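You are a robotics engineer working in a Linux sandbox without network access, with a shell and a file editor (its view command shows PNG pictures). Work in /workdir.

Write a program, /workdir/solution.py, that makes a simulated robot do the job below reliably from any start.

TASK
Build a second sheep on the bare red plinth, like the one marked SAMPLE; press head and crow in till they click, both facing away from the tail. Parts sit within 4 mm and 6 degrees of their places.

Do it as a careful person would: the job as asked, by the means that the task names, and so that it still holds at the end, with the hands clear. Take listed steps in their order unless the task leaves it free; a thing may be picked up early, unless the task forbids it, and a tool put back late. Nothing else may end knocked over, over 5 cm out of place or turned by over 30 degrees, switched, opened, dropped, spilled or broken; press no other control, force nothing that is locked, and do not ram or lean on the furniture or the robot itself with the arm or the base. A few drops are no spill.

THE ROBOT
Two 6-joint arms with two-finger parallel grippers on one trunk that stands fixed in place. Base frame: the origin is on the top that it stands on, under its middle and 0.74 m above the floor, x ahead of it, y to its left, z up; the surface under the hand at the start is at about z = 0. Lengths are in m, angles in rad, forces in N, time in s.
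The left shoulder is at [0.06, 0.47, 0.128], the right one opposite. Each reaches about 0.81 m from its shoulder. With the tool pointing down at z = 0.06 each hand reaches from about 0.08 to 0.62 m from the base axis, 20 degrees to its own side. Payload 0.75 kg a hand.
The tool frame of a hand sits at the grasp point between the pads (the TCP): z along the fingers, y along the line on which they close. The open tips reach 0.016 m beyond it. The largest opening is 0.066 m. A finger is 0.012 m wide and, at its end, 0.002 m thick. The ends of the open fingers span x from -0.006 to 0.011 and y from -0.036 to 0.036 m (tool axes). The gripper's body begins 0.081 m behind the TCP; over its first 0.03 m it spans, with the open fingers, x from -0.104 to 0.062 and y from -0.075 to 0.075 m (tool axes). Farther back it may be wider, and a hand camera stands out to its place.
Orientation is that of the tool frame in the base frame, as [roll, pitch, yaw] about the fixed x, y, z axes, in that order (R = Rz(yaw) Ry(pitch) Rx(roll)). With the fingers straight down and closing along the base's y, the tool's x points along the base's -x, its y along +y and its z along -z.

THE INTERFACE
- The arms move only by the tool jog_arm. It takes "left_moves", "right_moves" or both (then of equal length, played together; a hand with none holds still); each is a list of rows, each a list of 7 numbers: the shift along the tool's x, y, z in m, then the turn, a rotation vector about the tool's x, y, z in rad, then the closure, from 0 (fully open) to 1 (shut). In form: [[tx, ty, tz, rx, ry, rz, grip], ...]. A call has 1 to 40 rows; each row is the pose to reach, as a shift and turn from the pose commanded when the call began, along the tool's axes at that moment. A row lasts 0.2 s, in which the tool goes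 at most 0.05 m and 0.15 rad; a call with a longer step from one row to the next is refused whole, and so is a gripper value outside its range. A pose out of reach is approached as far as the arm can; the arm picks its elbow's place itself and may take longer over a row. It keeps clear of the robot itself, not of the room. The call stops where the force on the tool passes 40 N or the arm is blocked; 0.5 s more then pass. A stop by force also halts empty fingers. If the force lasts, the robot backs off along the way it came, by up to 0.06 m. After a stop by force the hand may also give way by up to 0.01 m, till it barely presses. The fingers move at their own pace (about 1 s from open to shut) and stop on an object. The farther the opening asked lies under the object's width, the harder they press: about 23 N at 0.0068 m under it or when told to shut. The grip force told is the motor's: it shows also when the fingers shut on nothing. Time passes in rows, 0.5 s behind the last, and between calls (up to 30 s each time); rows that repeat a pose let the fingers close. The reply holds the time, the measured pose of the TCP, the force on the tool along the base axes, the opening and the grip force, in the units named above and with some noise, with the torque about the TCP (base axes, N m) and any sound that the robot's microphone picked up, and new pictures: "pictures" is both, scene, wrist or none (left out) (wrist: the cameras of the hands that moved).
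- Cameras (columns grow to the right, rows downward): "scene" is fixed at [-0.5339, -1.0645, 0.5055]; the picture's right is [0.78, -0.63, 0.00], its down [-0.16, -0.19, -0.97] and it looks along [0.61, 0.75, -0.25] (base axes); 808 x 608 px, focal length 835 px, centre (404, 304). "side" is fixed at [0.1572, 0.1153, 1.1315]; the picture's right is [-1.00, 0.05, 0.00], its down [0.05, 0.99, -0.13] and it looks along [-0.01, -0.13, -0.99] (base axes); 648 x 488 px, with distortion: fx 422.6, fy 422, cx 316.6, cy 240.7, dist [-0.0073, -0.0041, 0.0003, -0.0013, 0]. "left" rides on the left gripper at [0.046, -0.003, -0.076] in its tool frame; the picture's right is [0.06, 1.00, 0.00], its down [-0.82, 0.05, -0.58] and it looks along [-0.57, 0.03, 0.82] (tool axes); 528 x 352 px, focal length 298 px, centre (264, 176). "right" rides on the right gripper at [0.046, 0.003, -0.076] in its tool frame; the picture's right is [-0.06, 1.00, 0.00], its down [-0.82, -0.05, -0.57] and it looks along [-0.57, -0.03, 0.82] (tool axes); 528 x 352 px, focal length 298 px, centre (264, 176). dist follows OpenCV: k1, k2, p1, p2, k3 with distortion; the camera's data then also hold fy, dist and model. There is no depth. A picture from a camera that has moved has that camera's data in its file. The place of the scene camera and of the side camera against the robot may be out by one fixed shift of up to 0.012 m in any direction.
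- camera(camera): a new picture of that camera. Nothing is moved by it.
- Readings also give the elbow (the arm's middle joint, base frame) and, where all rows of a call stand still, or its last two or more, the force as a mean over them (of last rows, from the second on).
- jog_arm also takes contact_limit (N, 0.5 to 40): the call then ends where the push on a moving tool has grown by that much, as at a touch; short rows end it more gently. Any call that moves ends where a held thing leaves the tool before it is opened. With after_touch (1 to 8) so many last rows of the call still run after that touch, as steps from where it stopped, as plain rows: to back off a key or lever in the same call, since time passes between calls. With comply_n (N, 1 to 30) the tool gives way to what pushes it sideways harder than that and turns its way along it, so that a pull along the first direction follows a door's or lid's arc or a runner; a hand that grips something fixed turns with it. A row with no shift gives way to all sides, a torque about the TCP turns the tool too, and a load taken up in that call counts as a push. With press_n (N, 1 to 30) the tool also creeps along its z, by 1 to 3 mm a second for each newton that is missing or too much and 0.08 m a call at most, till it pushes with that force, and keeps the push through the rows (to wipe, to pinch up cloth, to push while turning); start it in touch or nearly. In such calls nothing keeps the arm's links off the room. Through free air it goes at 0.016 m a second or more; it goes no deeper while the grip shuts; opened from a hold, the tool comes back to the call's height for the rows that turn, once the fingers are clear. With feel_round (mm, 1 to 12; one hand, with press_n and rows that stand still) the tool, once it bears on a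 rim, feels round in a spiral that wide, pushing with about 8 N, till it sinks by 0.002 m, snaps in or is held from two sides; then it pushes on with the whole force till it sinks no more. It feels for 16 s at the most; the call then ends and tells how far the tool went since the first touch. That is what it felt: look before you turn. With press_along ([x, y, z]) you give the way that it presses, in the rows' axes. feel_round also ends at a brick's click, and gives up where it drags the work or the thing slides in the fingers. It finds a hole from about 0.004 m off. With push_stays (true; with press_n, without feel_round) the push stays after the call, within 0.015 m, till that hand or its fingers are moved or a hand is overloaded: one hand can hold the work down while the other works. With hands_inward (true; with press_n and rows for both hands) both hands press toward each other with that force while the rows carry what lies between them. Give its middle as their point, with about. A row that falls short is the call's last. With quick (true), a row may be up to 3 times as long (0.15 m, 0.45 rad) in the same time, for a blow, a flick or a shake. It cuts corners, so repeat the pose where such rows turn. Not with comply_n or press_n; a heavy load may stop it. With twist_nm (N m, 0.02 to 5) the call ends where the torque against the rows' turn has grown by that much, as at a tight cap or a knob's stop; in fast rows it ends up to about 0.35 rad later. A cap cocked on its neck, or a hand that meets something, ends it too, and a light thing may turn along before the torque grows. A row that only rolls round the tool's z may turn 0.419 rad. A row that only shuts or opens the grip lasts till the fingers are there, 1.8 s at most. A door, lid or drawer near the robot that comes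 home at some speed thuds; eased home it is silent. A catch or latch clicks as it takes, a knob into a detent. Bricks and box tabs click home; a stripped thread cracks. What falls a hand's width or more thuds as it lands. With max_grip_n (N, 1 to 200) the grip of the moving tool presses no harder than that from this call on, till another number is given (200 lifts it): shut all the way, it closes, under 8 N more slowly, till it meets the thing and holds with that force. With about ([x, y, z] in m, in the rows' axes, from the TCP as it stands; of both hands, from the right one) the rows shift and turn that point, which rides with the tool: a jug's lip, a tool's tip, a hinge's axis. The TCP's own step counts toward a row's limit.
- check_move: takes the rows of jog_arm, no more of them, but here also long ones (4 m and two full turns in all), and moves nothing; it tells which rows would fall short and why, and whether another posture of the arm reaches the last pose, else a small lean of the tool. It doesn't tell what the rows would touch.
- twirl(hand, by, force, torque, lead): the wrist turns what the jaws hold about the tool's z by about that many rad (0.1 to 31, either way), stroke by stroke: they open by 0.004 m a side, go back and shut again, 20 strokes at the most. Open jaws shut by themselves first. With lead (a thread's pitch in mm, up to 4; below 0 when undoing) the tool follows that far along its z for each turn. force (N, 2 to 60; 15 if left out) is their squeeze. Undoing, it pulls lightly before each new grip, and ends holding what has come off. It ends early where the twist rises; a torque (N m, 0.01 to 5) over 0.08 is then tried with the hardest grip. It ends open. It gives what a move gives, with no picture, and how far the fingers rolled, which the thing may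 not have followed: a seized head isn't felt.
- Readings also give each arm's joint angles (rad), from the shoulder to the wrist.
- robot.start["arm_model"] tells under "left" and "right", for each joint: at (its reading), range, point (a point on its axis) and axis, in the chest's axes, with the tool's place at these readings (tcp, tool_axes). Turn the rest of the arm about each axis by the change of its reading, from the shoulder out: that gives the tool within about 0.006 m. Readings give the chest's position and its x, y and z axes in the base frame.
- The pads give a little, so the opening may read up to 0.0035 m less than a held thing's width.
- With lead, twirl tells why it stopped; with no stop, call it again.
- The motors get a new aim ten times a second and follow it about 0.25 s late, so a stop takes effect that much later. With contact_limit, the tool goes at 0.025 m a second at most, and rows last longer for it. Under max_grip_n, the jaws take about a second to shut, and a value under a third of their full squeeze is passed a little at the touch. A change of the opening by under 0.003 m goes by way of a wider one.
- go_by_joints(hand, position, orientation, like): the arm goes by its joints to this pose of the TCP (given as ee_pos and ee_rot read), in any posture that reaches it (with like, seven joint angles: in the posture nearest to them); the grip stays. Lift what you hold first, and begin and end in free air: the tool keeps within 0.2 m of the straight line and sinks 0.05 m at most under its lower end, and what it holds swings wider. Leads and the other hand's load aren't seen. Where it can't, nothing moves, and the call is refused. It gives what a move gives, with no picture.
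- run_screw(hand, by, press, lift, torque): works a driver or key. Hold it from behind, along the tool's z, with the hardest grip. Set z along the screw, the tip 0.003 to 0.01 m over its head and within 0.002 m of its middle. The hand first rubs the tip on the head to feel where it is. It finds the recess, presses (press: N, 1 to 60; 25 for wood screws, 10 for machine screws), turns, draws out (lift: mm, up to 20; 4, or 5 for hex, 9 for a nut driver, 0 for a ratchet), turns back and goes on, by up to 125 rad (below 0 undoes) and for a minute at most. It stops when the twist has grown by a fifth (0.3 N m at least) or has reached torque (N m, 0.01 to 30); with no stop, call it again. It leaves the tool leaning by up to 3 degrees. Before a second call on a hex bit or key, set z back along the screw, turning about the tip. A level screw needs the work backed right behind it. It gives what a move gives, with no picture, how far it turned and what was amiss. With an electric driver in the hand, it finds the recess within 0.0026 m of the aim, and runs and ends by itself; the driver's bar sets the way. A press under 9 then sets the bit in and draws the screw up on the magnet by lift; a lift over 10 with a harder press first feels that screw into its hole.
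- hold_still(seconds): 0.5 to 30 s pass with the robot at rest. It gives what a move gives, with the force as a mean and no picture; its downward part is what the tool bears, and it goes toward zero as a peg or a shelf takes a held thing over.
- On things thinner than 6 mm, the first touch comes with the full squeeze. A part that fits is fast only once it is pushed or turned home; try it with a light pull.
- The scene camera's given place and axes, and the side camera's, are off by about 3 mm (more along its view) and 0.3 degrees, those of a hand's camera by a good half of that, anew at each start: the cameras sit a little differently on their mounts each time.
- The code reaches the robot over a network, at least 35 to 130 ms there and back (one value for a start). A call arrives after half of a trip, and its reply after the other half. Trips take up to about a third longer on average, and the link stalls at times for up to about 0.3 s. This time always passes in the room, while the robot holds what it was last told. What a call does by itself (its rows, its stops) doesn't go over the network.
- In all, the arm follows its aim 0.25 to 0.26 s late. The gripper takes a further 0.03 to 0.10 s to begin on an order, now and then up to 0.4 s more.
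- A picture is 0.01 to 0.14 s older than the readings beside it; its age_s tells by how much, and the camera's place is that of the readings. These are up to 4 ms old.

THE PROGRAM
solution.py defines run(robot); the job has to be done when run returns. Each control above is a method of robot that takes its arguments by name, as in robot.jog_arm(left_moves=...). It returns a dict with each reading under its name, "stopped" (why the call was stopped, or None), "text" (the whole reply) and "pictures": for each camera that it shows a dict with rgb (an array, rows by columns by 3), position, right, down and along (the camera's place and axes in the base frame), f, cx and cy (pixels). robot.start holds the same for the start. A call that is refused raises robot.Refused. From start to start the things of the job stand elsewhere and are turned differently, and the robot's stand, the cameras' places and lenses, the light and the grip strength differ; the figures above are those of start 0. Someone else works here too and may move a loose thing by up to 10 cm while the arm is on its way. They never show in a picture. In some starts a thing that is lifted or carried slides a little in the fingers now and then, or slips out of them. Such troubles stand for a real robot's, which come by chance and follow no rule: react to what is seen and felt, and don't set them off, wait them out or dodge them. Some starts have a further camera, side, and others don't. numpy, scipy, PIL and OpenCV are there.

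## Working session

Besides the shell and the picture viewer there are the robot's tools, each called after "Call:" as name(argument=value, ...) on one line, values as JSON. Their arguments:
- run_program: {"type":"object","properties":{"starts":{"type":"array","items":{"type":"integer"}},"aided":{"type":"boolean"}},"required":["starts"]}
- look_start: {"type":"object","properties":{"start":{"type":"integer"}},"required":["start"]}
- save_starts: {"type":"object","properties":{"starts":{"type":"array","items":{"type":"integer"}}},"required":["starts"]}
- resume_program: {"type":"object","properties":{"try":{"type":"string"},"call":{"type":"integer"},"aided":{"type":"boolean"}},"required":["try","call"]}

Start 0 reads:
time: 0.0
left_ee_pos: [0.3044, 0.3771, 0.2934]
left_ee_rot: [3.137, -0.005, 3.141]
left_contact_force: [-0.2, 0.1, -0.2]
left_torque: [0.01, -0.02, 0.03]
left_finger_gap: 0.066
left_finger_force: 0.0
left_joint angles: [0.367, -0.297, 0.0, 1.663, -0.003, 1.782, 0.365]
left_elbow: [0.0311, 0.481, 0.432]
right_ee_pos: [0.3958, -0.4702, 0.205]
right_ee_rot: [-3.14, -0.009, -3.136]
right_contact_force: [0.1, -0.1, 1.1]
right_torque: [-0.02, 0.0, -0.01]
right_finger_gap: 0.066
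right_finger_force: 0.1
right_joint angles: [0.0, -0.068, 0.0, 1.728, -0.002, 1.492, -0.005]
right_elbow: [0.099, -0.4699, 0.431]
chest position: [-0.0001, 0.0001, 0.128]
chest axes: [[1.0, 0.0, 0.0], [0.0, 1.0, 0.0], [0.0, 0.0, 1.0]]
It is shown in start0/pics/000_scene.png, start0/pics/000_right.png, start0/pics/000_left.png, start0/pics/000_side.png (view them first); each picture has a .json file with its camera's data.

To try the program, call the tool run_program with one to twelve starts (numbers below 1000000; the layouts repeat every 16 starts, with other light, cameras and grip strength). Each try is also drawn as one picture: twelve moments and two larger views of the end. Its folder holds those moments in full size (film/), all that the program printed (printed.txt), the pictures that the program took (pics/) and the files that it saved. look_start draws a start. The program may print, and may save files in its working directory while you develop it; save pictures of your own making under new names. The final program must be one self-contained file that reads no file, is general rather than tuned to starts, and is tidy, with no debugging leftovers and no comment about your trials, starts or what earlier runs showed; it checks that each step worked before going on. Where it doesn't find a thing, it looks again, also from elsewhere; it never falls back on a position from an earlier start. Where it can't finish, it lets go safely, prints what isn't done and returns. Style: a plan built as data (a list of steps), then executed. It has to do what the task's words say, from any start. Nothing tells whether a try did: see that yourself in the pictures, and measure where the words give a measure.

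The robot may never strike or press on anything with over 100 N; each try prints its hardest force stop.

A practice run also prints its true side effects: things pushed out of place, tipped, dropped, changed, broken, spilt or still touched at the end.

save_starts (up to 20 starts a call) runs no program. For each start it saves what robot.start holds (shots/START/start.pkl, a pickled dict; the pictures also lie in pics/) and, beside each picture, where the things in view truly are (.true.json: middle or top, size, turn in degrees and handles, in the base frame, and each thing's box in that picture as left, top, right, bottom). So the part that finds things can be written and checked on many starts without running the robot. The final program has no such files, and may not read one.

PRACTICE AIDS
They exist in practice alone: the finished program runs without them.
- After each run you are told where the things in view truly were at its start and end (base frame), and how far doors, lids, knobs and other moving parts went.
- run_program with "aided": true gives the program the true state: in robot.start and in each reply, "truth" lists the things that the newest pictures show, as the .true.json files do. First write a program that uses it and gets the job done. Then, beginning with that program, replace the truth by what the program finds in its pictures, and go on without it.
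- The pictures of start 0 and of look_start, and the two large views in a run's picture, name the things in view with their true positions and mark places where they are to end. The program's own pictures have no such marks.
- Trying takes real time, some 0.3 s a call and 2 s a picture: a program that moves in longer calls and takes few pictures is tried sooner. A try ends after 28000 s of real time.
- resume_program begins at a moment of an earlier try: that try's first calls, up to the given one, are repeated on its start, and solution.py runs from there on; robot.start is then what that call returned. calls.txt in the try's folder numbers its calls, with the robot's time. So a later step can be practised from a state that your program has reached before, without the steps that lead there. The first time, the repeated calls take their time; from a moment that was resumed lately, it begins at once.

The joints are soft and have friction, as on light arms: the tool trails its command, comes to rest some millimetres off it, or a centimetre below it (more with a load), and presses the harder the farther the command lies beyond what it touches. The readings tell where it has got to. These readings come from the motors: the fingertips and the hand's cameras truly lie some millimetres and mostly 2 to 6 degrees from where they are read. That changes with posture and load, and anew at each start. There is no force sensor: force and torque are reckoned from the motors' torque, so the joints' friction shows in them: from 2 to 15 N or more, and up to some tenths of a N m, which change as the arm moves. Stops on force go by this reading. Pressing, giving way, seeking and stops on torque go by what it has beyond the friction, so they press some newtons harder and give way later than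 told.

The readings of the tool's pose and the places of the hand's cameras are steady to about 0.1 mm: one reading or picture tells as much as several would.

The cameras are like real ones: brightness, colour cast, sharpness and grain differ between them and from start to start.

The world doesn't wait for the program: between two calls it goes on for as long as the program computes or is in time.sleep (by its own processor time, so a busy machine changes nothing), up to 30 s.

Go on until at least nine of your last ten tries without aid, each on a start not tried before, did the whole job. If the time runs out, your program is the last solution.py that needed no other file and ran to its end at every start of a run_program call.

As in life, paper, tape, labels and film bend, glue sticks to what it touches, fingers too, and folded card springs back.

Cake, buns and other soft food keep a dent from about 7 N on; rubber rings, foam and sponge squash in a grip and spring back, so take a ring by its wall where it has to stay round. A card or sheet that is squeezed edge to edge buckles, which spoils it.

```bash
cd /workdir; ls -laR . | head -50; cat start0/pics/*.json; nproc; free -g; python3 -V; pip list 2>/dev/null
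```

```text
.:
total 16
drwxr-xr-x  4 agent agent 4096 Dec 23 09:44 .
drwxr-xr-x 22 root  root  4096 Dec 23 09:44 ..
drwxr-xr-x  2 agent agent 4096 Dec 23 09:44 pics
drwxr-xr-x  3 agent agent 4096 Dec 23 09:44 start0

./pics:
total 8
drwxr-xr-x 2 agent agent 4096 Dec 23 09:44 .
drwxr-xr-x 4 agent agent 4096 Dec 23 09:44 ..

./start0:
total 12
drwxr-xr-x 3 agent agent 4096 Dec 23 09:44 .
drwxr-xr-x 4 agent agent 4096 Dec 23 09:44 ..
drwxr-xr-x 2 agent agent 4096 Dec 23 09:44 pics

./start0/pics:
total 1472
drwxr-xr-x 2 agent agent   4096 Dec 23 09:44 .
drwxr-xr-x 3 agent agent   4096 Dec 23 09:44 ..
-rw-r--r-- 1 agent agent    197 Jan  1  1970 000_left.json
-rw-r--r-- 1 agent agent 225657 Jan  1  1970 000_left.png
-rw-r--r-- 1 agent agent    200 Jan  1  1970 000_right.json
-rw-r--r-- 1 agent agent 219119 Jan  1  1970 000_right.png
-rw-r--r-- 1 agent agent    200 Jan  1  1970 000_scene.json
-rw-r--r-- 1 agent agent 619525 Jan  1  1970 000_scene.png
-rw-r--r-- 1 agent agent    277 Jan  1  1970 000_side.json
-rw-r--r-- 1 agent agent 405922 Jan  1  1970 000_side.png
{"position": [0.2579, 0.3729, 0.3693], "right": [-0.0586, 0.9982, 0.0072], "down": [0.8192, 0.044, 0.5717], "along": [0.5704, 0.0394, -0.8204], "f": 297.9, "cx": 264.0, "cy": 176.0, "age_s": 0.033}{"position": [0.3492, -0.4673, 0.2804], "right": [0.0561, 0.9985, -0.0015], "down": [0.8222, -0.0454, 0.5674], "along": [0.5664, -0.033, -0.8235], "f": 297.9, "cx": 264.0, "cy": 176.0, "age_s": 0.051}{"position": [-0.5339, -1.0645, 0.5055], "right": [0.7779, -0.6284, 0.0], "down": [-0.1568, -0.1941, -0.9684], "along": [0.6085, 0.7533, -0.2496], "f": 835.2, "cx": 404.0, "cy": 304.0, "age_s": 0.086}{"position": [0.1572, 0.1153, 1.1315], "right": [-0.9989, 0.0461, 0.0], "down": [0.0457, 0.9907, -0.128], "along": [-0.0059,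 -0.1278, -0.9918], "f": 422.6, "cx": 316.6, "cy": 240.7, "fy": 422.0, "dist": [-0.0073, -0.0041, 0.0003, -0.0013, 0], "model": "radial", "age_s": 0.077}2
               total        used        free      shared  buff/cache   available
Mem:               3           0           3           0           0           3
Swap:              0           0           0
Python 3.13.15
```

View /workdir/start0/pics/000_scene.png

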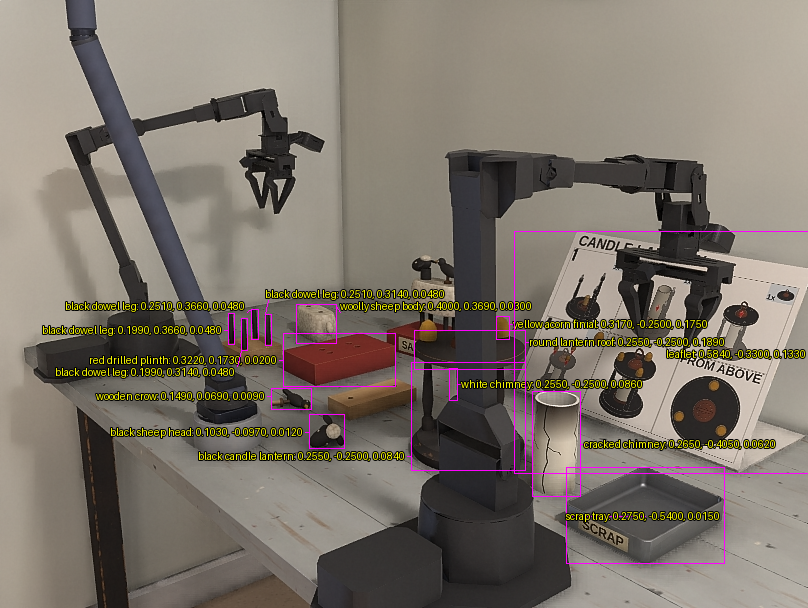

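View /workdir/start0/pics/000_right.png

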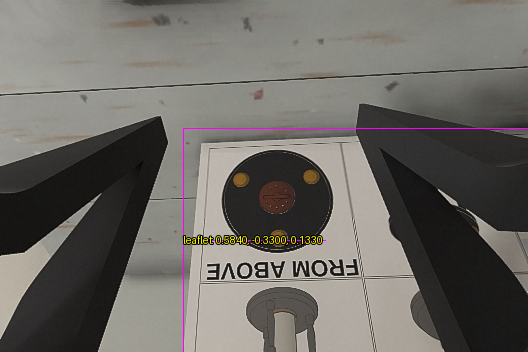

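View /workdir/start0/pics/000_left.png

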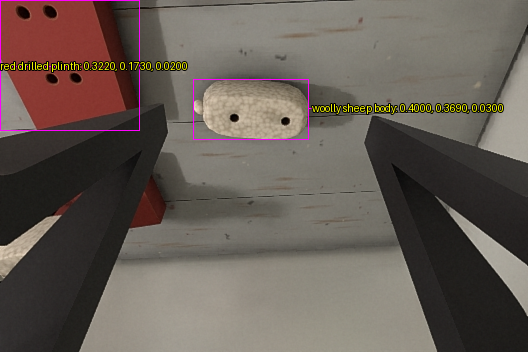

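View /workdir/start0/pics/000_side.png

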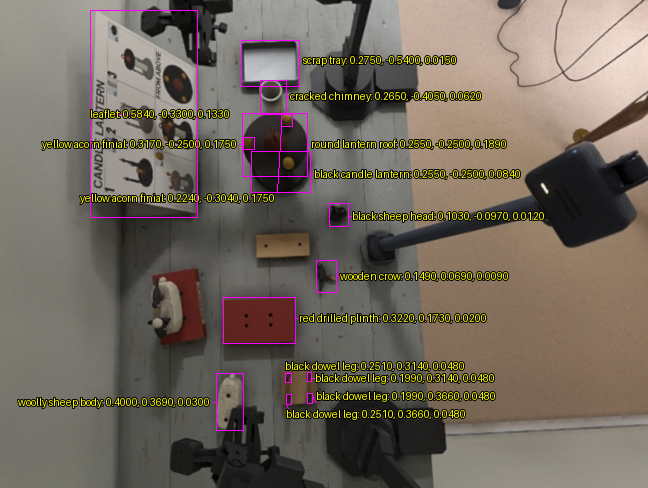

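Call:
save_starts(starts=[0,1,2,3,4,5,6,7,8,9,10,11,12,13,14,15])

```text
shots/0: start.pkl, pics/000_scene.true.json, pics/000_right.true.json, pics/000_left.true.json, pics/000_side.true.json
shots/1: start.pkl, pics/000_scene.true.json, pics/000_right.true.json, pics/000_left.true.json, pics/000_side.true.json
shots/2: start.pkl, pics/000_scene.true.json, pics/000_right.true.json, pics/000_left.true.json, pics/000_side.true.json
shots/3: start.pkl, pics/000_scene.true.json, pics/000_right.true.json, pics/000_left.true.json, pics/000_side.true.json
shots/4: start.pkl, pics/000_scene.true.json, pics/000_right.true.json, pics/000_left.true.json, pics/000_side.true.json
shots/5: start.pkl, pics/000_scene.true.json, pics/000_right.true.json, pics/000_left.true.json, pics/000_side.true.json
shots/6: start.pkl, pics/000_scene.true.json, pics/000_right.true.json, pics/000_left.true.json, pics/000_side.true.json
shots/7: start.pkl, pics/000_scene.true.json, pics/000_right.true.json, pics/000_left.true.json, pics/000_side.true.json
shots/8: start.pkl, pics/000_scene.true.json, pics/000_right.true.json, pics/000_left.true.json, pics/000_side.true.json
shots/9: start.pkl, pics/000_scene.true.json, pics/000_right.true.json, pics/000_left.true.json, pics/000_side.true.json
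shots/10: start.pkl, pics/000_scene.true.json, pics/000_right.true.json, pics/000_left.true.json, pics/000_side.true.json
shots/11: start.pkl, pics/000_scene.true.json, pics/000_right.true.json, pics/000_left.true.json, pics/000_side.true.json
shots/12: start.pkl, pics/000_scene.true.json, pics/000_right.true.json, pics/000_left.true.json, pics/000_side.true.json
shots/13: start.pkl, pics/000_scene.true.json, pics/000_right.true.json, pics/000_left.true.json, pics/000_side.true.json
shots/14: start.pkl, pics/000_scene.true.json, pics/000_right.true.json, pics/000_left.true.json, pics/000_side.true.json
shots/15: start.pkl, pics/000_scene.true.json, pics/000_right.true.json, pics/000_left.true.json, pics/000_side.true.json
```

```bash
cd /workdir; ls -R shots | head -40; for f in shots/0/pics/*.true.json shots/0/*.true.json; do echo $f; cat $f; echo; done; python3 -c "import cv2, scipy, numpy; print(cv2.__version__, scipy.__version__, numpy.__version__)"; python3 -c "import matplotlib"; which gcc g++
```

```text
shots:
0
1
10
11
12
13
14
15
2
3
4
5
6
7
8
9

shots/0:
pics
start.pkl

shots/0/pics:
000_left.json
000_left.png
000_left.true.json
000_right.json
000_right.png
000_right.true.json
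000_scene.json
000_scene.png
000_scene.true.json
000_side.json
000_side.png
000_side.true.json

shots/1:
pics
start.pkl

shots/0/pics/000_left.true.json
{"time_s": 0.0, "things": [{"name": "red drilled plinth", "centre": [0.322, 0.173, 0.02], "size": [0.18, 0.11, 0.04], "yaw": 179.0, "tilt": 0, "foot_top_z": [0.0, 0.04], "box": [0, 0, 139, 130]}, {"name": "black dowel leg", "centre": [0.199, 0.366, 0.048], "size": [0.01, 0.01, 0.08], "yaw": -90.0, "tilt": 0, "foot_top_z": [0.008, 0.088]}, {"name": "black dowel leg", "centre": [0.251, 0.366, 0.048], "size": [0.01, 0.01, 0.08], "yaw": -90.0, "tilt": 0, "foot_top_z": [0.008, 0.088]}, {"name": "black dowel leg", "centre": [0.199, 0.314, 0.048], "size": [0.01, 0.01, 0.08], "yaw": -90.0, "tilt": 0, "foot_top_z": [0.008, 0.088]}, {"name": "black dowel leg", "centre": [0.251, 0.314, 0.048], "size": [0.01, 0.01, 0.08], "yaw": -90.0, "tilt": 0, "foot_top_z": [0.008, 0.088]}, {"name": "woolly sheep body", "centre": [0.4, 0.369, 0.03], "size": [0.135, 0.057, 0.06], "yaw": -97.0, "tilt": 0, "foot_top_z": [0.0, 0.06], "box": [193, 79, 308, 139]}, {"name": "black sheep head", "centre": [0.103, -0.097, 0.012], "size": [0.048, 0.054, 0.062], "yaw": -7.0, "tilt": 67, "foot_top_z": [-0.032, 0.056]}, {"name": "wooden crow", "centre": [0.149, 0.069, 0.009], "size": [0.08, 0.018, 0.062], "yaw": 65.0, "tilt": 88, "foot_top_z": [-0.005, 0.023]}, {"name": "cracked chimney", "centre": [0.265, -0.405, 0.062], "size": [0.056, 0.056, 0.124], "yaw": -90.0, "tilt": 0, "foot_top_z": [0.0, 0.124]}, {"name": "yellow acorn finial", "centre": [0.317, -0.25, 0.175], "size": [0.025, 0.025, 0.031], "yaw": -90.0, "tilt": 0, "foot_top_z": [0.16, 0.191]}, {"name": "yellow acorn finial", "centre": [0.224, -0.304, 0.175], "size": [0.025, 0.025, 0.031], "yaw": -90.0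, "tilt": 0, "foot_top_z": [0.16, 0.191]}, {"name": "scrap tray", "centre": [0.275, -0.54, 0.015], "size": [0.12, 0.16, 0.03], "yaw": -90.0, "tilt": 0, "foot_top_z": [0.0, 0.03]}, {"name": "leaflet", "centre": [0.584, -0.33, 0.133], "size": [0.42, 0.193, 0.265], "yaw": -90.0, "tilt": 0, "foot_top_z": [0.0, 0.265]}, {"name": "round lantern roof", "centre": [0.255, -0.25, 0.189], "size": [0.156, 0.156, 0.079], "yaw": -90.0, "tilt": 0, "foot_top_z": [0.15, 0.229]}, {"name": "white chimney", "centre": [0.255, -0.25, 0.086], "size": [0.056, 0.056, 0.124], "yaw": -90.0, "tilt": 0, "foot_top_z": [0.024, 0.148]}, {"name": "black candle lantern", "centre": [0.255, -0.25, 0.084], "size": [0.164, 0.164, 0.168], "yaw": -90.0, "tilt": 0, "foot_top_z": [0.0, 0.169]}]}
shots/0/pics/000_right.true.json
{"time_s": 0.0, "things": [{"name": "red drilled plinth", "centre": [0.322, 0.173, 0.02], "size": [0.18, 0.11, 0.04], "yaw": 179.0, "tilt": 0, "foot_top_z": [0.0, 0.04]}, {"name": "black dowel leg", "centre": [0.199, 0.366, 0.048], "size": [0.01, 0.01, 0.08], "yaw": -90.0, "tilt": 0, "foot_top_z": [0.008, 0.088]}, {"name": "black dowel leg", "centre": [0.251, 0.366, 0.048], "size": [0.01, 0.01, 0.08], "yaw": -90.0, "tilt": 0, "foot_top_z": [0.008, 0.088]}, {"name": "black dowel leg", "centre": [0.199, 0.314, 0.048], "size": [0.01, 0.01, 0.08], "yaw": -90.0, "tilt": 0, "foot_top_z": [0.008, 0.088]}, {"name": "black dowel leg", "centre": [0.251, 0.314, 0.048], "size": [0.01, 0.01, 0.08], "yaw": -90.0, "tilt": 0, "foot_top_z": [0.008, 0.088]}, {"name": "woolly sheep body", "centre": [0.4, 0.369, 0.03], "size": [0.135, 0.057, 0.06], "yaw": -97.0, "tilt": 0, "foot_top_z": [0.0, 0.06]}, {"name": "black sheep head", "centre": [0.103, -0.097, 0.012], "size": [0.048, 0.054, 0.062], "yaw": -7.0, "tilt":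 67, "foot_top_z": [-0.032, 0.056]}, {"name": "wooden crow", "centre": [0.149, 0.069, 0.009], "size": [0.08, 0.018, 0.062], "yaw": 65.0, "tilt": 88, "foot_top_z": [-0.005, 0.023]}, {"name": "cracked chimney", "centre": [0.265, -0.405, 0.062], "size": [0.056, 0.056, 0.124], "yaw": -90.0, "tilt": 0, "foot_top_z": [0.0, 0.124]}, {"name": "yellow acorn finial", "centre": [0.317, -0.25, 0.175], "size": [0.025, 0.025, 0.031], "yaw": -90.0, "tilt": 0, "foot_top_z": [0.16, 0.191]}, {"name": "yellow acorn finial", "centre": [0.224, -0.304, 0.175], "size": [0.025, 0.025, 0.031], "yaw": -90.0, "tilt": 0, "foot_top_z": [0.16, 0.191]}, {"name": "scrap tray", "centre": [0.275, -0.54, 0.015], "size": [0.12, 0.16, 0.03], "yaw": -90.0, "tilt": 0, "foot_top_z": [0.0, 0.03]}, {"name": "leaflet", "centre": [0.584, -0.33, 0.133], "size": [0.42, 0.193, 0.265], "yaw": -90.0, "tilt": 0, "foot_top_z": [0.0, 0.265], "box": [183, 128, 528, 352]}, {"name": "round lantern roof", "centre": [0.255, -0.25, 0.189], "size": [0.156, 0.156, 0.079], "yaw": -90.0, "tilt": 0, "foot_top_z": [0.15, 0.229]}, {"name": "white chimney", "centre": [0.255, -0.25, 0.086], "size": [0.056, 0.056, 0.124], "yaw": -90.0, "tilt": 0, "foot_top_z": [0.024, 0.148]}, {"name": "black candle lantern", "centre": [0.255, -0.25, 0.084], "size": [0.164, 0.164, 0.168], "yaw": -90.0, "tilt": 0, "foot_top_z": [0.0, 0.169]}]}
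shots/0/pics/000_scene.true.json
{"time_s": 0.0, "things": [{"name": "red drilled plinth", "centre": [0.322, 0.173, 0.02], "size": [0.18, 0.11, 0.04], "yaw": 179.0, "tilt": 0, "foot_top_z": [0.0, 0.04], "box": [283, 333, 395, 386]}, {"name": "black dowel leg", "centre": [0.199, 0.366, 0.048], "size": [0.01, 0.01, 0.08], "yaw": -90.0, "tilt": 0, "foot_top_z": [0.008, 0.088], "box": [228, 313, 234, 344]}, {"name": "black dowel leg", "centre": [0.251, 0.366, 0.048], "size": [0.01, 0.01, 0.08], "yaw": -90.0, "tilt": 0, "foot_top_z": [0.008, 0.088], "box": [251, 309, 258, 339]}, {"name": "black dowel leg", "centre": [0.199, 0.314, 0.048], "size": [0.01, 0.01, 0.08], "yaw": -90.0, "tilt": 0, "foot_top_z": [0.008, 0.088], "box": [241, 318, 247, 350]}, {"name": "black dowel leg", "centre": [0.251, 0.314, 0.048], "size": [0.01, 0.01, 0.08], "yaw": -90.0, "tilt": 0, "foot_top_z": [0.008, 0.088], "box": [265, 314, 271, 345]}, {"name": "woolly sheep body", "centre": [0.4, 0.369, 0.03], "size": [0.135, 0.057, 0.06], "yaw": -97.0, "tilt": 0, "foot_top_z": [0.0, 0.06], "box": [296, 304, 336, 343]}, {"name": "black sheep head", "centre": [0.103, -0.097, 0.012], "size": [0.048, 0.054, 0.062], "yaw": -7.0, "tilt": 67, "foot_top_z": [-0.032, 0.056], "box": [309, 414, 344, 448]}, {"name": "wooden crow", "centre": [0.149, 0.069, 0.009], "size": [0.08, 0.018, 0.062], "yaw": 65.0, "tilt": 88, "foot_top_z": [-0.005, 0.023], "box": [271, 388, 311, 409]}, {"name": "cracked chimney", "centre": [0.265, -0.405, 0.062], "size": [0.056, 0.056, 0.124], "yaw": -90.0, "tilt": 0, "foot_top_z": [0.0, 0.124], "box": [532, 391, 580, 496]}, {"name": "yellow acorn finial", "centre": [0.317, -0.25, 0.175], "size": [0.025, 0.025, 0.031], "yaw": -90.0, "tilt": 0, "foot_top_z": [0.16, 0.191], "box": [496, 316, 509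, 339]}, {"name": "yellow acorn finial", "centre": [0.224, -0.304, 0.175], "size": [0.025, 0.025, 0.031], "yaw": -90.0, "tilt": 0, "foot_top_z": [0.16, 0.191]}, {"name": "scrap tray", "centre": [0.275, -0.54, 0.015], "size": [0.12, 0.16, 0.03], "yaw": -90.0, "tilt": 0, "foot_top_z": [0.0, 0.03], "box": [566, 467, 724, 563]}, {"name": "leaflet", "centre": [0.584, -0.33, 0.133], "size": [0.42, 0.193, 0.265], "yaw": -90.0, "tilt": 0, "foot_top_z": [0.0, 0.265], "box": [514, 231, 808, 473]}, {"name": "round lantern roof", "centre": [0.255, -0.25, 0.189], "size": [0.156, 0.156, 0.079], "yaw": -90.0, "tilt": 0, "foot_top_z": [0.15, 0.229], "box": [414, 330, 525, 369]}, {"name": "white chimney", "centre": [0.255, -0.25, 0.086], "size": [0.056, 0.056, 0.124], "yaw": -90.0, "tilt": 0, "foot_top_z": [0.024, 0.148], "box": [449, 368, 457, 400]}, {"name": "black candle lantern", "centre": [0.255, -0.25, 0.084], "size": [0.164, 0.164, 0.168], "yaw": -90.0, "tilt": 0, "foot_top_z": [0.0, 0.169], "box": [411, 362, 525, 470]}]}
shots/0/pics/000_side.true.json
{"time_s": 0.0, "things": [{"name": "red drilled plinth", "centre": [0.322, 0.173, 0.02], "size": [0.18, 0.11, 0.04], "yaw": 179.0, "tilt": 0, "foot_top_z": [0.0, 0.04], "box": [223, 297, 295, 343]}, {"name": "black dowel leg", "centre": [0.199, 0.366, 0.048], "size": [0.01, 0.01, 0.08], "yaw": -90.0, "tilt": 0, "foot_top_z": [0.008, 0.088], "box": [307, 393, 312, 403]}, {"name": "black dowel leg", "centre": [0.251, 0.366, 0.048], "size": [0.01, 0.01, 0.08], "yaw": -90.0, "tilt": 0, "foot_top_z": [0.008, 0.088], "box": [286, 394, 291, 404]}, {"name": "black dowel leg", "centre": [0.199, 0.314, 0.048], "size": [0.01, 0.01, 0.08], "yaw": -90.0, "tilt": 0, "foot_top_z": [0.008, 0.088], "box": [307, 372, 311, 381]}, {"name": "black dowel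 leg", "centre": [0.251, 0.314, 0.048], "size": [0.01, 0.01, 0.08], "yaw": -90.0, "tilt": 0, "foot_top_z": [0.008, 0.088], "box": [285, 373, 291, 382]}, {"name": "woolly sheep body", "centre": [0.4, 0.369, 0.03], "size": [0.135, 0.057, 0.06], "yaw": -97.0, "tilt": 0, "foot_top_z": [0.0, 0.06], "box": [216, 373, 243, 430]}, {"name": "black sheep head", "centre": [0.103, -0.097, 0.012], "size": [0.048, 0.054, 0.062], "yaw": -7.0, "tilt": 67, "foot_top_z": [-0.032, 0.056], "box": [329, 203, 348, 226]}, {"name": "wooden crow", "centre": [0.149, 0.069, 0.009], "size": [0.08, 0.018, 0.062], "yaw": 65.0, "tilt": 88, "foot_top_z": [-0.005, 0.023], "box": [316, 260, 336, 292]}, {"name": "cracked chimney", "centre": [0.265, -0.405, 0.062], "size": [0.056, 0.056, 0.124], "yaw": -90.0, "tilt": 0, "foot_top_z": [0.0, 0.124], "box": [260, 80, 286, 114]}, {"name": "yellow acorn finial", "centre": [0.317, -0.25, 0.175], "size": [0.025, 0.025, 0.031], "yaw": -90.0, "tilt": 0, "foot_top_z": [0.16, 0.191], "box": [243, 137, 254, 149]}, {"name": "yellow acorn finial", "centre": [0.224, -0.304, 0.175], "size": [0.025, 0.025, 0.031], "yaw": -90.0, "tilt": 0, "foot_top_z": [0.16, 0.191], "box": [281, 114, 292, 126]}, {"name": "scrap tray", "centre": [0.275, -0.54, 0.015], "size": [0.12, 0.16, 0.03], "yaw": -90.0, "tilt": 0, "foot_top_z": [0.0, 0.03], "box": [241, 40, 299, 86]}, {"name": "leaflet", "centre": [0.584, -0.33, 0.133], "size": [0.42, 0.193, 0.265], "yaw": -90.0, "tilt": 0, "foot_top_z": [0.0, 0.265], "box": [90, 10, 197, 217]}, {"name": "round lantern roof", "centre": [0.255, -0.25, 0.189], "size": [0.156, 0.156, 0.079], "yaw": -90.0, "tilt": 0, "foot_top_z": [0.15, 0.229], "box": [242, 113, 307, 176]}, {"name": "white chimney", "centre": [0.255, -0.25, 0.086], "size": [0.056, 0.056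, 0.124], "yaw": -90.0, "tilt": 0, "foot_top_z": [0.024, 0.148]}, {"name": "black candle lantern", "centre": [0.255, -0.25, 0.084], "size": [0.164, 0.164, 0.168], "yaw": -90.0, "tilt": 0, "foot_top_z": [0.0, 0.169], "box": [251, 151, 310, 192]}]}
shots/0/*.true.json

4.12.0 1.16.1 2.3.5cat: 'shots/0/*.true.json': No such file or directory
Traceback (most recent call last):
  File "<string>", line 1, in <module>
    import matplotlib
ModuleNotFoundError: No module named 'matplotlib'
which: no gcc in (/usr/local/sbin:/usr/local/bin:/usr/sbin:/usr/bin:/sbin:/bin)
which: no g++ in (/usr/local/sbin:/usr/local/bin:/usr/sbin:/usr/bin:/sbin:/bin)
```

```bash
cd /workdir; cat > t1.py <<'E'
import json,pickle,cv2,numpy as np
for s in range(16):
    d=pickle.load(open(f'shots/{s}/start.pkl','rb'))
    t=json.load(open(f'shots/{s}/pics/000_scene.true.json'))['things']
    print('---',s,list(d['pictures']),np.round(d['left_ee_pos'],3),np.round(d['right_ee_pos'],3), np.round(d['pictures']['scene']['position'],2))
    for x in t:
        if any(k in x['name'] for k in('plinth','leg','sheep','crow')): print('   ',x['name'],x['centre'],x['size'],x['yaw'],x['tilt'])
    print('   others',[ (x['name'],x['centre']) for x in t if not any(k in x['name'] for k in('plinth','leg','sheep','crow','finial','roof'))])
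d=pickle.load(open(f'shots/0/start.pkl','rb'))
for k,v in d.items():
    if k!='pictures': print(k,v)
E
python3 t1.py
```

```text
--- 0 ['scene', 'right', 'left', 'side'] [0.304 0.377 0.293] [ 0.396 -0.47   0.205] [-0.53 -1.06  0.51]
    red drilled plinth [0.322, 0.173, 0.02] [0.18, 0.11, 0.04] 179.0 0
    black dowel leg [0.199, 0.366, 0.048] [0.01, 0.01, 0.08] -90.0 0
    black dowel leg [0.251, 0.366, 0.048] [0.01, 0.01, 0.08] -90.0 0
    black dowel leg [0.199, 0.314, 0.048] [0.01, 0.01, 0.08] -90.0 0
    black dowel leg [0.251, 0.314, 0.048] [0.01, 0.01, 0.08] -90.0 0
    woolly sheep body [0.4, 0.369, 0.03] [0.135, 0.057, 0.06] -97.0 0
    black sheep head [0.103, -0.097, 0.012] [0.048, 0.054, 0.062] -7.0 67
    wooden crow [0.149, 0.069, 0.009] [0.08, 0.018, 0.062] 65.0 88
   others [('cracked chimney', [0.265, -0.405, 0.062]), ('scrap tray', [0.275, -0.54, 0.015]), ('leaflet', [0.584, -0.33, 0.133]), ('white chimney', [0.255, -0.25, 0.086]), ('black candle lantern', [0.255, -0.25, 0.084])]
--- 1 ['scene', 'right', 'left', 'side'] [0.375 0.466 0.282] [ 0.5   -0.471  0.125] [-0.54 -0.61  0.35]
    red drilled plinth [0.181, 0.054, 0.02] [0.18, 0.11, 0.04] 76.0 0
    black dowel leg [0.199, 0.266, 0.048] [0.01, 0.01, 0.08] -90.0 0
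    black dowel leg [0.251, 0.266, 0.048] [0.01, 0.01, 0.08] -90.0 0
    black dowel leg [0.199, 0.214, 0.048] [0.01, 0.01, 0.08] -90.0 0
    black dowel leg [0.251, 0.214, 0.048] [0.01, 0.01, 0.08] -90.0 0
    woolly sheep body [0.258, 0.397, 0.03] [0.135, 0.057, 0.06] 32.0 0
    black sheep head [0.244, -0.068, 0.021] [0.048, 0.054, 0.062] 135.0 132
    wooden crow [0.307, -0.193, 0.008] [0.08, 0.018, 0.062] -57.0 87
   others [('leaflet', [0.584, -0.43, 0.133]), ('cracked chimney', [0.265, -0.505, 0.062]), ('white chimney', [0.255, -0.35, 0.086]), ('black candle lantern', [0.255, -0.35, 0.084]), ('scrap tray', [0.275, -0.64, 0.015])]
--- 2 ['scene', 'right', 'left', 'side'] [0.359 0.45  0.278] [ 0.396 -0.47   0.204] [-0.87 -1.73  0.85]
    red drilled plinth [0.37, 0.083, 0.02] [0.18, 0.11, 0.04] -177.0 0
    black dowel leg [0.249, 0.266, 0.048] [0.01, 0.01, 0.08] -90.0 0
    black dowel leg [0.301, 0.266, 0.048] [0.01, 0.01, 0.08] -90.0 0
    black dowel leg [0.249, 0.214, 0.048] [0.01, 0.01, 0.08] -90.0 0
    black dowel leg [0.301, 0.214, 0.048] [0.01, 0.01, 0.08] -90.0 0
    woolly sheep body [0.502, 0.234, 0.03] [0.135, 0.057, 0.06] -42.0 0
    black sheep head [0.21, 0.058, 0.012] [0.048, 0.054, 0.062] -26.0 67
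    wooden crow [0.449, -0.064, 0.009] [0.08, 0.018, 0.062] -97.0 88
   others [('cracked chimney', [0.315, -0.505, 0.062]), ('white chimney', [0.305, -0.35, 0.086]), ('black candle lantern', [0.305, -0.35, 0.084]), ('leaflet', [0.634, -0.43, 0.133])]
--- 3 ['scene', 'right', 'left', 'side'] [0.292 0.385 0.26 ] [ 0.396 -0.47   0.205] [-0.46 -0.5   0.46]
    red drilled plinth [0.398, 0.064, 0.02] [0.18, 0.11, 0.04] -44.0 0
    black dowel leg [0.249, 0.266, 0.048] [0.01, 0.01, 0.08] -90.0 0
    black dowel leg [0.301, 0.266, 0.048] [0.01, 0.01, 0.08] -90.0 0
    black dowel leg [0.249, 0.214, 0.048] [0.01, 0.01, 0.08] -90.0 0
    black dowel leg [0.301, 0.214, 0.048] [0.01, 0.01, 0.08] -90.0 0
    woolly sheep body [0.398, 0.27, 0.03] [0.135, 0.057, 0.06] 107.0 0
    black sheep head [0.21, 0.097, 0.012] [0.048, 0.054, 0.062] 33.0 67
    wooden crow [0.412, -0.205, 0.009] [0.08, 0.018, 0.062] 135.0 88
   others [('cracked chimney', [0.315, -0.505, 0.062]), ('white chimney', [0.305, -0.35, 0.086]), ('black candle lantern', [0.305, -0.35, 0.084]), ('leaflet', [0.634, -0.43, 0.133])]
--- 4 ['scene', 'right', 'left', 'side'] [0.294 0.332 0.355] [ 0.29  -0.004  0.224] [-0.41 -0.42  0.32]
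    red drilled plinth [0.281, 0.072, 0.02] [0.18, 0.11, 0.04] -79.0 0
    black dowel leg [0.249, 0.266, 0.048] [0.01, 0.01, 0.08] -90.0 0
    black dowel leg [0.301, 0.266, 0.048] [0.01, 0.01, 0.08] -90.0 0
    black dowel leg [0.249, 0.214, 0.048] [0.01, 0.01, 0.08] -90.0 0
    black dowel leg [0.301, 0.214, 0.048] [0.01, 0.01, 0.08] -90.0 0
    woolly sheep body [0.42, 0.217, 0.03] [0.135, 0.057, 0.06] -105.0 0
    black sheep head [0.378, 0.032, 0.012] [0.048, 0.054, 0.062] -115.0 67
    wooden crow [0.381, -0.259, 0.008] [0.08, 0.018, 0.062] 38.0 88
    finished sample sheep [0.578, 0.086, 0.097] [0.18, 0.11, 0.194] -116.0 0
   others [('white chimney', [0.305, -0.35, 0.086]), ('black candle lantern', [0.305, -0.35, 0.084])]
--- 5 ['scene', 'right', 'left', 'side'] [0.332 0.396 0.262] [ 0.289 -0.017  0.224] [ 0.27 -0.73  0.44]
    red drilled plinth [0.278, 0.092, 0.02] [0.18, 0.11, 0.04] -3.0 0
    black dowel leg [0.249, 0.266, 0.048] [0.01, 0.01, 0.08] -90.0 0
    black dowel leg [0.301, 0.266, 0.048] [0.01, 0.01, 0.08] -90.0 0
    black dowel leg [0.249, 0.214, 0.048] [0.01, 0.01, 0.08] -90.0 0
    black dowel leg [0.301, 0.214, 0.048] [0.01, 0.01, 0.08] -90.0 0
    woolly sheep body [0.491, 0.296, 0.03] [0.135, 0.057, 0.06] -79.0 0
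    black sheep head [0.17, -0.159, 0.012] [0.048, 0.054, 0.062] 1.0 67
    wooden crow [0.162, 0.019, 0.009] [0.08, 0.018, 0.062] -14.0 88
    finished sample sheep [0.529, 0.025, 0.097] [0.18, 0.11, 0.194] -73.0 0
   others [('white chimney', [0.305, -0.35, 0.086]), ('black candle lantern', [0.305, -0.35, 0.084])]
--- 6 ['scene', 'right', 'left', 'side'] [0.324 0.336 0.302] [ 0.289 -0.023  0.225] [-0.28 -0.53  0.48]
    red drilled plinth [0.403, 0.052, 0.02] [0.18, 0.11, 0.04] 53.0 0
    black dowel leg [0.249, 0.266, 0.048] [0.01, 0.01, 0.08] -90.0 0
    black dowel leg [0.301, 0.266, 0.048] [0.01, 0.01, 0.08] -90.0 0
    black dowel leg [0.249, 0.214, 0.048] [0.01, 0.01, 0.08] -90.0 0
    black dowel leg [0.301, 0.214, 0.048] [0.01, 0.01, 0.08] -90.0 0
    woolly sheep body [0.312, 0.334, 0.03] [0.135, 0.057, 0.06] -163.0 0
    black sheep head [0.167, -0.036, 0.012] [0.048, 0.054, 0.062] -3.0 67
    wooden crow [0.422, -0.151, 0.009] [0.08, 0.018, 0.062] -3.0 88
    finished sample sheep [0.577, 0.083, 0.097] [0.18, 0.11, 0.194] -92.0 0
   others [('white chimney', [0.305, -0.35, 0.086]), ('black candle lantern', [0.305, -0.35, 0.084])]
--- 7 ['scene', 'right', 'left', 'side'] [0.349 0.304 0.296] [ 0.352 -0.038  0.224] [-0.34 -0.5   0.37]
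    red drilled plinth [0.386, 0.063, 0.02] [0.18, 0.11, 0.04] 101.0 0
    black dowel leg [0.249, 0.316, 0.048] [0.01, 0.01, 0.08] -90.0 0
    black dowel leg [0.301, 0.316, 0.048] [0.01, 0.01, 0.08] -90.0 0
    black dowel leg [0.249, 0.264, 0.048] [0.01, 0.01, 0.08] -90.0 0
    black dowel leg [0.301, 0.264, 0.048] [0.01, 0.01, 0.08] -90.0 0
    woolly sheep body [0.233, 0.144, 0.03] [0.135, 0.057, 0.06] 90.0 0
    black sheep head [0.197, -0.073, 0.012] [0.048, 0.054, 0.062] 120.0 67
    wooden crow [0.466, -0.07, 0.009] [0.08, 0.018, 0.062] 167.0 88
    finished sample sheep [0.546, 0.095, 0.097] [0.18, 0.11, 0.194] -87.0 0
   others [('white chimney', [0.305, -0.3, 0.086]), ('black candle lantern', [0.305, -0.3, 0.084])]
--- 8 ['scene', 'right', 'left', 'side'] [0.337 0.469 0.256] [ 0.396 -0.47   0.205] [-0.33 -0.72  0.58]
    red drilled plinth [0.274, 0.186, 0.02] [0.18, 0.11, 0.04] 97.0 0
    black dowel leg [0.199, 0.366, 0.048] [0.01, 0.01, 0.08] -90.0 0
    black dowel leg [0.251, 0.366, 0.048] [0.01, 0.01, 0.08] -90.0 0
    black dowel leg [0.199, 0.314, 0.048] [0.01, 0.01, 0.08] -90.0 0
    black dowel leg [0.251, 0.314, 0.048] [0.01, 0.01, 0.08] -90.0 0
    woolly sheep body [0.366, 0.407, 0.03] [0.135, 0.057, 0.06] 75.0 0
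    black sheep head [0.103, 0.049, 0.012] [0.048, 0.054, 0.062] -46.0 67
    wooden crow [0.281, -0.077, 0.014] [0.08, 0.018, 0.062] 108.0 79
   others [('cracked chimney', [0.265, -0.405, 0.062]), ('scrap tray', [0.275, -0.54, 0.015]), ('leaflet', [0.584, -0.33, 0.133]), ('white chimney', [0.255, -0.25, 0.086]), ('black candle lantern', [0.255, -0.25, 0.084])]
--- 9 ['scene', 'right', 'left', 'side'] [0.311 0.364 0.329] [ 0.396 -0.47   0.205] [-0.25 -0.73  0.49]
    red drilled plinth [0.227, 0.066, 0.02] [0.18, 0.11, 0.04] 176.0 0
    black dowel leg [0.249, 0.316, 0.048] [0.01, 0.01, 0.08] -90.0 0
    black dowel leg [0.301, 0.316, 0.048] [0.01, 0.01, 0.08] -90.0 0
    black dowel leg [0.249, 0.264, 0.048] [0.01, 0.01, 0.08] -90.0 0
    black dowel leg [0.301, 0.264, 0.048] [0.01, 0.01, 0.08] -90.0 0
    woolly sheep body [0.435, 0.203, 0.03] [0.135, 0.057, 0.06] -60.0 0
    black sheep head [0.204, 0.249, 0.012] [0.048, 0.054, 0.062] 144.0 67
    wooden crow [0.212, -0.077, 0.008] [0.08, 0.018, 0.062] 63.0 87
   others [('cracked chimney', [0.315, -0.455, 0.062]), ('white chimney', [0.305, -0.3, 0.086]), ('scrap tray', [0.325, -0.59, 0.015]), ('black candle lantern', [0.305, -0.3, 0.084])]
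--- 10 ['scene', 'right', 'left', 'side'] [0.298 0.329 0.328] [ 0.396 -0.47   0.205] [-0.38  0.5   0.53]
    red drilled plinth [0.154, 0.084, 0.02] [0.18, 0.11, 0.04] 0.0 0
    black dowel leg [0.249, 0.316, 0.048] [0.01, 0.01, 0.08] -90.0 0
    black dowel leg [0.301, 0.316, 0.048] [0.01, 0.01, 0.08] -90.0 0
    black dowel leg [0.249, 0.264, 0.048] [0.01, 0.01, 0.08] -90.0 0
    black dowel leg [0.301, 0.264, 0.048] [0.01, 0.01, 0.08] -90.0 0
    woolly sheep body [0.442, 0.113, 0.03] [0.135, 0.057, 0.06] -87.0 0
    black sheep head [0.427, -0.09, 0.018] [0.048, 0.054, 0.062] 96.0 115
    wooden crow [0.286, 0.072, 0.009] [0.08, 0.018, 0.062] 85.0 88
   others [('cracked chimney', [0.315, -0.455, 0.062]), ('white chimney', [0.305, -0.3, 0.086]), ('scrap tray', [0.325, -0.59, 0.015]), ('black candle lantern', [0.305, -0.3, 0.084])]
--- 11 ['scene', 'right', 'left', 'side'] [0.272 0.318 0.347] [ 0.29  -0.008  0.223] [-0.18 -0.51  0.45]
    red drilled plinth [0.189, 0.092, 0.02] [0.18, 0.11, 0.04] 90.0 0
    black dowel leg [0.249, 0.266, 0.048] [0.01, 0.01, 0.08] -90.0 0
    black dowel leg [0.301, 0.266, 0.048] [0.01, 0.01, 0.08] -90.0 0
    black dowel leg [0.249, 0.214, 0.048] [0.01, 0.01, 0.08] -90.0 0
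    black dowel leg [0.301, 0.214, 0.048] [0.01, 0.01, 0.08] -90.0 0
    woolly sheep body [0.46, 0.243, 0.03] [0.135, 0.057, 0.06] -169.0 0
    black sheep head [0.297, 0.009, 0.012] [0.048, 0.054, 0.062] 165.0 67
    wooden crow [0.392, 0.127, 0.008] [0.08, 0.018, 0.062] 33.0 87
    finished sample sheep [0.592, 0.058, 0.097] [0.18, 0.11, 0.194] -79.0 0
   others [('white chimney', [0.305, -0.35, 0.086]), ('black candle lantern', [0.305, -0.35, 0.084])]
--- 12 ['scene', 'right', 'left', 'side'] [0.276 0.378 0.282] [ 0.396 -0.47   0.205] [-0.41 -1.36  0.83]
    red drilled plinth [0.413, 0.286, 0.02] [0.18, 0.11, 0.04] 180.0 0
    black dowel leg [0.249, 0.266, 0.048] [0.01, 0.01, 0.08] -90.0 0
    black dowel leg [0.301, 0.266, 0.048] [0.01, 0.01, 0.08] -90.0 0
    black dowel leg [0.249, 0.214, 0.048] [0.01, 0.01, 0.08] -90.0 0
    black dowel leg [0.301, 0.214, 0.048] [0.01, 0.01, 0.08] -90.0 0
    woolly sheep body [0.339, 0.023, 0.03] [0.135, 0.057, 0.06] -71.0 0
    black sheep head [0.312, -0.143, 0.041] [0.048, 0.054, 0.062] -108.0 0
    wooden crow [0.172, 0.134, 0.008] [0.08, 0.018, 0.062] 94.0 87
   others [('cracked chimney', [0.315, -0.505, 0.062]), ('white chimney', [0.305, -0.35, 0.086]), ('black candle lantern', [0.305, -0.35, 0.084]), ('leaflet', [0.634, -0.43, 0.133])]
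--- 13 ['scene', 'right', 'left', 'side'] [0.323 0.266 0.259] [ 0.287 -0.048  0.25 ] [-0.29 -0.56  0.31]
    red drilled plinth [0.356, 0.107, 0.02] [0.18, 0.11, 0.04] -172.0 0
    black dowel leg [0.249, 0.266, 0.048] [0.01, 0.01, 0.08] -90.0 0
    black dowel leg [0.301, 0.266, 0.048] [0.01, 0.01, 0.08] -90.0 0
    black dowel leg [0.249, 0.214, 0.048] [0.01, 0.01, 0.08] -90.0 0
    black dowel leg [0.301, 0.214, 0.048] [0.01, 0.01, 0.08] -90.0 0
    woolly sheep body [0.551, 0.191, 0.03] [0.135, 0.057, 0.06] 148.0 0
    black sheep head [0.186, -0.207, 0.012] [0.048, 0.054, 0.062] -64.0 67
    wooden crow [0.399, -0.141, 0.009] [0.08, 0.018, 0.062] 0.0 88
    finished sample sheep [0.559, 0.005, 0.097] [0.18, 0.11, 0.194] -92.0 0
   others [('white chimney', [0.305, -0.35, 0.086]), ('black candle lantern', [0.305, -0.35, 0.084])]
--- 14 ['scene', 'right', 'left', 'side'] [0.35  0.392 0.264] [ 0.396 -0.47   0.204] [-0.39 -0.67  0.53]
    red drilled plinth [0.133, 0.256, 0.02] [0.18, 0.11, 0.04] 82.0 0
    black dowel leg [0.249, 0.366, 0.048] [0.01, 0.01, 0.08] -90.0 0
    black dowel leg [0.301, 0.366, 0.048] [0.01, 0.01, 0.08] -90.0 0
    black dowel leg [0.249, 0.314, 0.048] [0.01, 0.01, 0.08] -90.0 0
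    black dowel leg [0.301, 0.314, 0.048] [0.01, 0.01, 0.08] -90.0 0
    woolly sheep body [0.423, 0.208, 0.03] [0.135, 0.057, 0.06] 54.0 0
    black sheep head [0.186, 0.037, 0.012] [0.048, 0.054, 0.062] 45.0 67
    wooden crow [0.303, -0.109, 0.009] [0.08, 0.018, 0.062] -18.0 88
   others [('cracked chimney', [0.315, -0.405, 0.062]), ('scrap tray', [0.325, -0.54, 0.015]), ('white chimney', [0.305, -0.25, 0.086]), ('leaflet', [0.634, -0.33, 0.133]), ('black candle lantern', [0.305, -0.25, 0.084])]
--- 15 ['scene', 'right', 'left', 'side'] [0.323 0.375 0.318] [ 0.396 -0.469  0.204] [-0.42 -0.55  0.51]
    red drilled plinth [0.375, 0.105, 0.02] [0.18, 0.11, 0.04] 25.0 0
    black dowel leg [0.249, 0.266, 0.048] [0.01, 0.01, 0.08] -90.0 0
    black dowel leg [0.301, 0.266, 0.048] [0.01, 0.01, 0.08] -90.0 0
    black dowel leg [0.249, 0.214, 0.048] [0.01, 0.01, 0.08] -90.0 0
    black dowel leg [0.301, 0.214, 0.048] [0.01, 0.01, 0.08] -90.0 0
    woolly sheep body [0.467, 0.279, 0.03] [0.135, 0.057, 0.06] -173.0 0
    black sheep head [0.155, 0.189, 0.012] [0.048, 0.054, 0.062] -167.0 67
    wooden crow [0.187, -0.166, 0.009] [0.08, 0.018, 0.062] 70.0 88
   others [('cracked chimney', [0.315, -0.505, 0.062]), ('white chimney', [0.305, -0.35, 0.086]), ('black candle lantern', [0.305, -0.35, 0.084]), ('leaflet', [0.634, -0.43, 0.133])]
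stopped None
text time: 0.0
left_ee_pos: [0.3044, 0.3771, 0.2934]
left_ee_rot: [3.137, -0.005, 3.141]
left_contact_force: [-0.2, 0.1, -0.2]
left_torque: [0.01, -0.02, 0.03]
left_finger_gap: 0.066
left_finger_force: 0.0
left_joint angles: [0.367, -0.297, 0.0, 1.663, -0.003, 1.782, 0.365]
left_elbow: [0.0311, 0.481, 0.432]
right_ee_pos: [0.3958, -0.4702, 0.205]
right_ee_rot: [-3.14, -0.009, -3.136]
right_contact_force: [0.1, -0.1, 1.1]
right_torque: [-0.02, 0.0, -0.01]
right_finger_gap: 0.066
right_finger_force: 0.1
right_joint angles: [0.0, -0.068, 0.0, 1.728, -0.002, 1.492, -0.005]
right_elbow: [0.099, -0.4699, 0.431]
chest position: [-0.0001, 0.0001, 0.128]
chest axes: [[1.0, 0.0, 0.0], [0.0, 1.0, 0.0], [0.0, 0.0, 1.0]]
time 0.0
left_ee_pos [0.3044, 0.3771, 0.2934]
left_ee_rot [3.137, -0.005, 3.141]
left_contact_force [-0.2, 0.1, -0.2]
left_torque [0.01, -0.02, 0.03]
left_finger_gap 0.066
left_finger_force 0.0
left_joint angles [0.367, -0.297, 0.0, 1.663, -0.003, 1.782, 0.365]
left_elbow [0.0311, 0.481, 0.432]
right_ee_pos [0.3958, -0.4702, 0.205]
right_ee_rot [-3.14, -0.009, -3.136]
right_contact_force [0.1, -0.1, 1.1]
right_torque [-0.02, 0.0, -0.01]
right_finger_gap 0.066
right_finger_force 0.1
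right_joint angles [0.0, -0.068, 0.0, 1.728, -0.002, 1.492, -0.005]
right_elbow [0.099, -0.4699, 0.431]
chest position [-0.0001, 0.0001, 0.128]
chest axes [[1.0, 0.0, 0.0], [0.0, 1.0, 0.0], [0.0, 0.0, 1.0]]
arm_model {'left': {'at': [0.36617, -0.29706, 0.0, 1.66365, -0.00384, 1.7825, 0.36408], 'range': [[-3.05433, 3.05433], [-1.81514, 1.22173], [0.0, 0.0], [0.03491, 3.10669], [-3.05433, 3.05433], [-1.8326, 2.19911], [-3.05433, 3.05433]], 'point': [[0.06, 0.47, -0.048], [0.06, 0.47, 0.0], [0.06, 0.47, 0.0], [0.0312, 0.4811, 0.3043], [0.214, 0.411, 0.3449], [0.3054, 0.3759, 0.3652], [0.3049, 0.3765, 0.2605]], 'axis': [[0.0, 0.0, -1.0], [0.358, 0.9337, 0.0], [0.0, 0.0, 0.0], [0.358, 0.9337, 0.0], [-0.9143, 0.3505, -0.2029], [0.3572, 0.934, 0.0037], [0.0055, -0.0061, 1.0]], 'slides': [False, False, False, False, False, False, False], 'tcp': [0.3044, 0.3771, 0.1655], 'tool_axes': [[-1.0, 0.0005, 0.0047], [0.0005, 1.0, 0.0061], [-0.0047, 0.0061, -1.0]]}, 'right': {'at': [0.0007, -0.06772, 0.0, 1.72788, -0.00192, 1.49173, -0.00454], 'range': [[-3.05433, 3.05433], [-1.81514, 1.22173], [0.0, 0.0], [0.03491, 3.10669], [-3.05433, 3.05433], [-1.8326, 2.19911], [-3.05433, 3.05433]], 'point': [[0.06, -0.47, -0.048], [0.06, -0.47, 0.0], [0.06, -0.47, 0.0], [0.0991, -0.47, 0.3034], [0.2983, -0.4698, 0.2855], [0.3979, -0.4698, 0.2766], [0.3968, -0.47, 0.1719]], 'axis': [[0.0, 0.0, 1.0], [-0.0007, 1.0, 0.0], [0.0, 0.0, 0.0], [-0.0007, 1.0, 0.0], [0.996, 0.0007, -0.0893], [-0.0009, 1.0, -0.0019], [-0.0103, -0.0019, -0.9999]], 'slides': [False, False, False, False, False, False, False], 'tcp': [0.3959, -0.4702, 0.0769], 'tool_axes': [[-0.9999, -0.0046, 0.0095], [-0.0046, 1.0, -0.0019], [-0.0095, -0.0019, -1.0]]}}
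```

```bash
cd /workdir; mkdir -p v; cat > t2.py <<'E'
import json,pickle,cv2,numpy as np
for cam,sc,n in(('side',1,4),('scene',0.8,4)):
  for k in range(4):
    ims=[]
    for s in range(4*k,4*k+4):
        d=pickle.load(open(f'shots/{s}/start.pkl','rb'))
        im=d['pictures'][cam]['rgb'][:,:,::-1].copy()
        if cam=='side':
            p=d['pictures'][cam]; print(s,im.shape,p['position'],p['along'],p['right'],p['f'],p.get('dist'))
        im=cv2.resize(im,(808,608))
        cv2.putText(im,str(s),(10,30),0,1,(0,255,255),2)
        ims.append(im)
    cv2.imwrite(f'v/{cam}{k}.png',np.vstack([np.hstack(ims[:2]),np.hstack(ims[2:])]))
E
python3 t2.py
```

```text
0 (488, 648, 3) [0.1572 0.1153 1.1315] [-0.0059 -0.1278 -0.9918] [-0.9989  0.0461  0.    ] 422.6 [-0.0073 -0.0041  0.0003 -0.0013  0.    ]
1 (488, 648, 3) [-0.1213  0.1463  1.1062] [ 0.3707 -0.0387 -0.928 ] [-0.1039 -0.9946  0.    ] 550.9 [-0.0073 -0.0041  0.0003 -0.0013  0.    ]
2 (488, 648, 3) [-0.1276  0.2601  1.3624] [ 0.3124 -0.198  -0.9291] [-0.5353 -0.8447  0.    ] 658.3 [-0.0073 -0.0041  0.0003 -0.0013  0.    ]
3 (488, 648, 3) [-0.0967 -0.0943  1.3791] [ 0.2843  0.0388 -0.958 ] [ 0.1353 -0.9908  0.    ] 658.3 [-0.0073 -0.0041  0.0003 -0.0013  0.    ]
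4 (488, 648, 3) [0.3307 0.1301 1.0415] [-0.0621 -0.0543 -0.9966] [-0.6583  0.7528  0.    ] 567.0 [-0.0073 -0.0041  0.0003 -0.0013  0.    ]
5 (488, 648, 3) [-0.0253 -0.0863  1.0022] [ 0.2267  0.1211 -0.9664] [ 0.471  -0.8821  0.    ] 474.2 [-0.0073 -0.0041  0.0003 -0.0013  0.    ]
6 (488, 648, 3) [-0.1127  0.181   0.9698] [ 0.3792 -0.0394 -0.9245] [-0.1033 -0.9947  0.    ] 572.0 [-0.0073 -0.0041  0.0003 -0.0013  0.    ]
7 (488, 648, 3) [0.0502 0.3264 0.9786] [ 0.1162 -0.2786 -0.9533] [-0.9229 -0.385   0.    ] 658.3 [-0.0073 -0.0041  0.0003 -0.0013  0.    ]
8 (488, 648, 3) [-0.0972  0.0611  1.116 ] [ 0.272   0.0111 -0.9622] [ 0.0407 -0.9992  0.    ] 475.1 [-0.0073 -0.0041  0.0003 -0.0013  0.    ]
9 (488, 648, 3) [ 0.0635 -0.0363  1.0597] [ 0.1551  0.0174 -0.9878] [ 0.1116 -0.9938  0.    ] 493.6 [-0.0073 -0.0041  0.0003 -0.0013  0.    ]
10 (488, 648, 3) [-0.1092  0.0695  1.0051] [ 0.3832 -0.0632 -0.9215] [-0.1628 -0.9867  0.    ] 557.2 [-0.0073 -0.0041  0.0003 -0.0013  0.    ]
11 (488, 648, 3) [-0.0577  0.2429  0.9279] [ 0.3512 -0.2264 -0.9085] [-0.5417 -0.8406  0.    ] 658.3 [-0.0073 -0.0041  0.0003 -0.0013  0.    ]
12 (488, 648, 3) [-0.0225 -0.0656  1.0079] [ 0.3566  0.0421 -0.9333] [ 0.1171 -0.9931  0.    ] 511.4 [-0.0073 -0.0041  0.0003 -0.0013  0.    ]
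13 (488, 648, 3) [ 0.1648 -0.1139  1.3539] [ 0.0263  0.1072 -0.9939] [ 0.9712 -0.2384  0.    ] 658.3 [-0.0073 -0.0041  0.0003 -0.0013  0.    ]
14 (488, 648, 3) [-0.0532 -0.0297  1.0869] [ 0.249   0.0254 -0.9682] [ 0.1014 -0.9948  0.    ] 515.4 [-0.0073 -0.0041  0.0003 -0.0013  0.    ]
15 (488, 648, 3) [0.0467 0.0368 1.0625] [ 0.1481  0.0137 -0.9889] [ 0.0922 -0.9957  0.    ] 432.4 [-0.0073 -0.0041  0.0003 -0.0013  0.    ]
```

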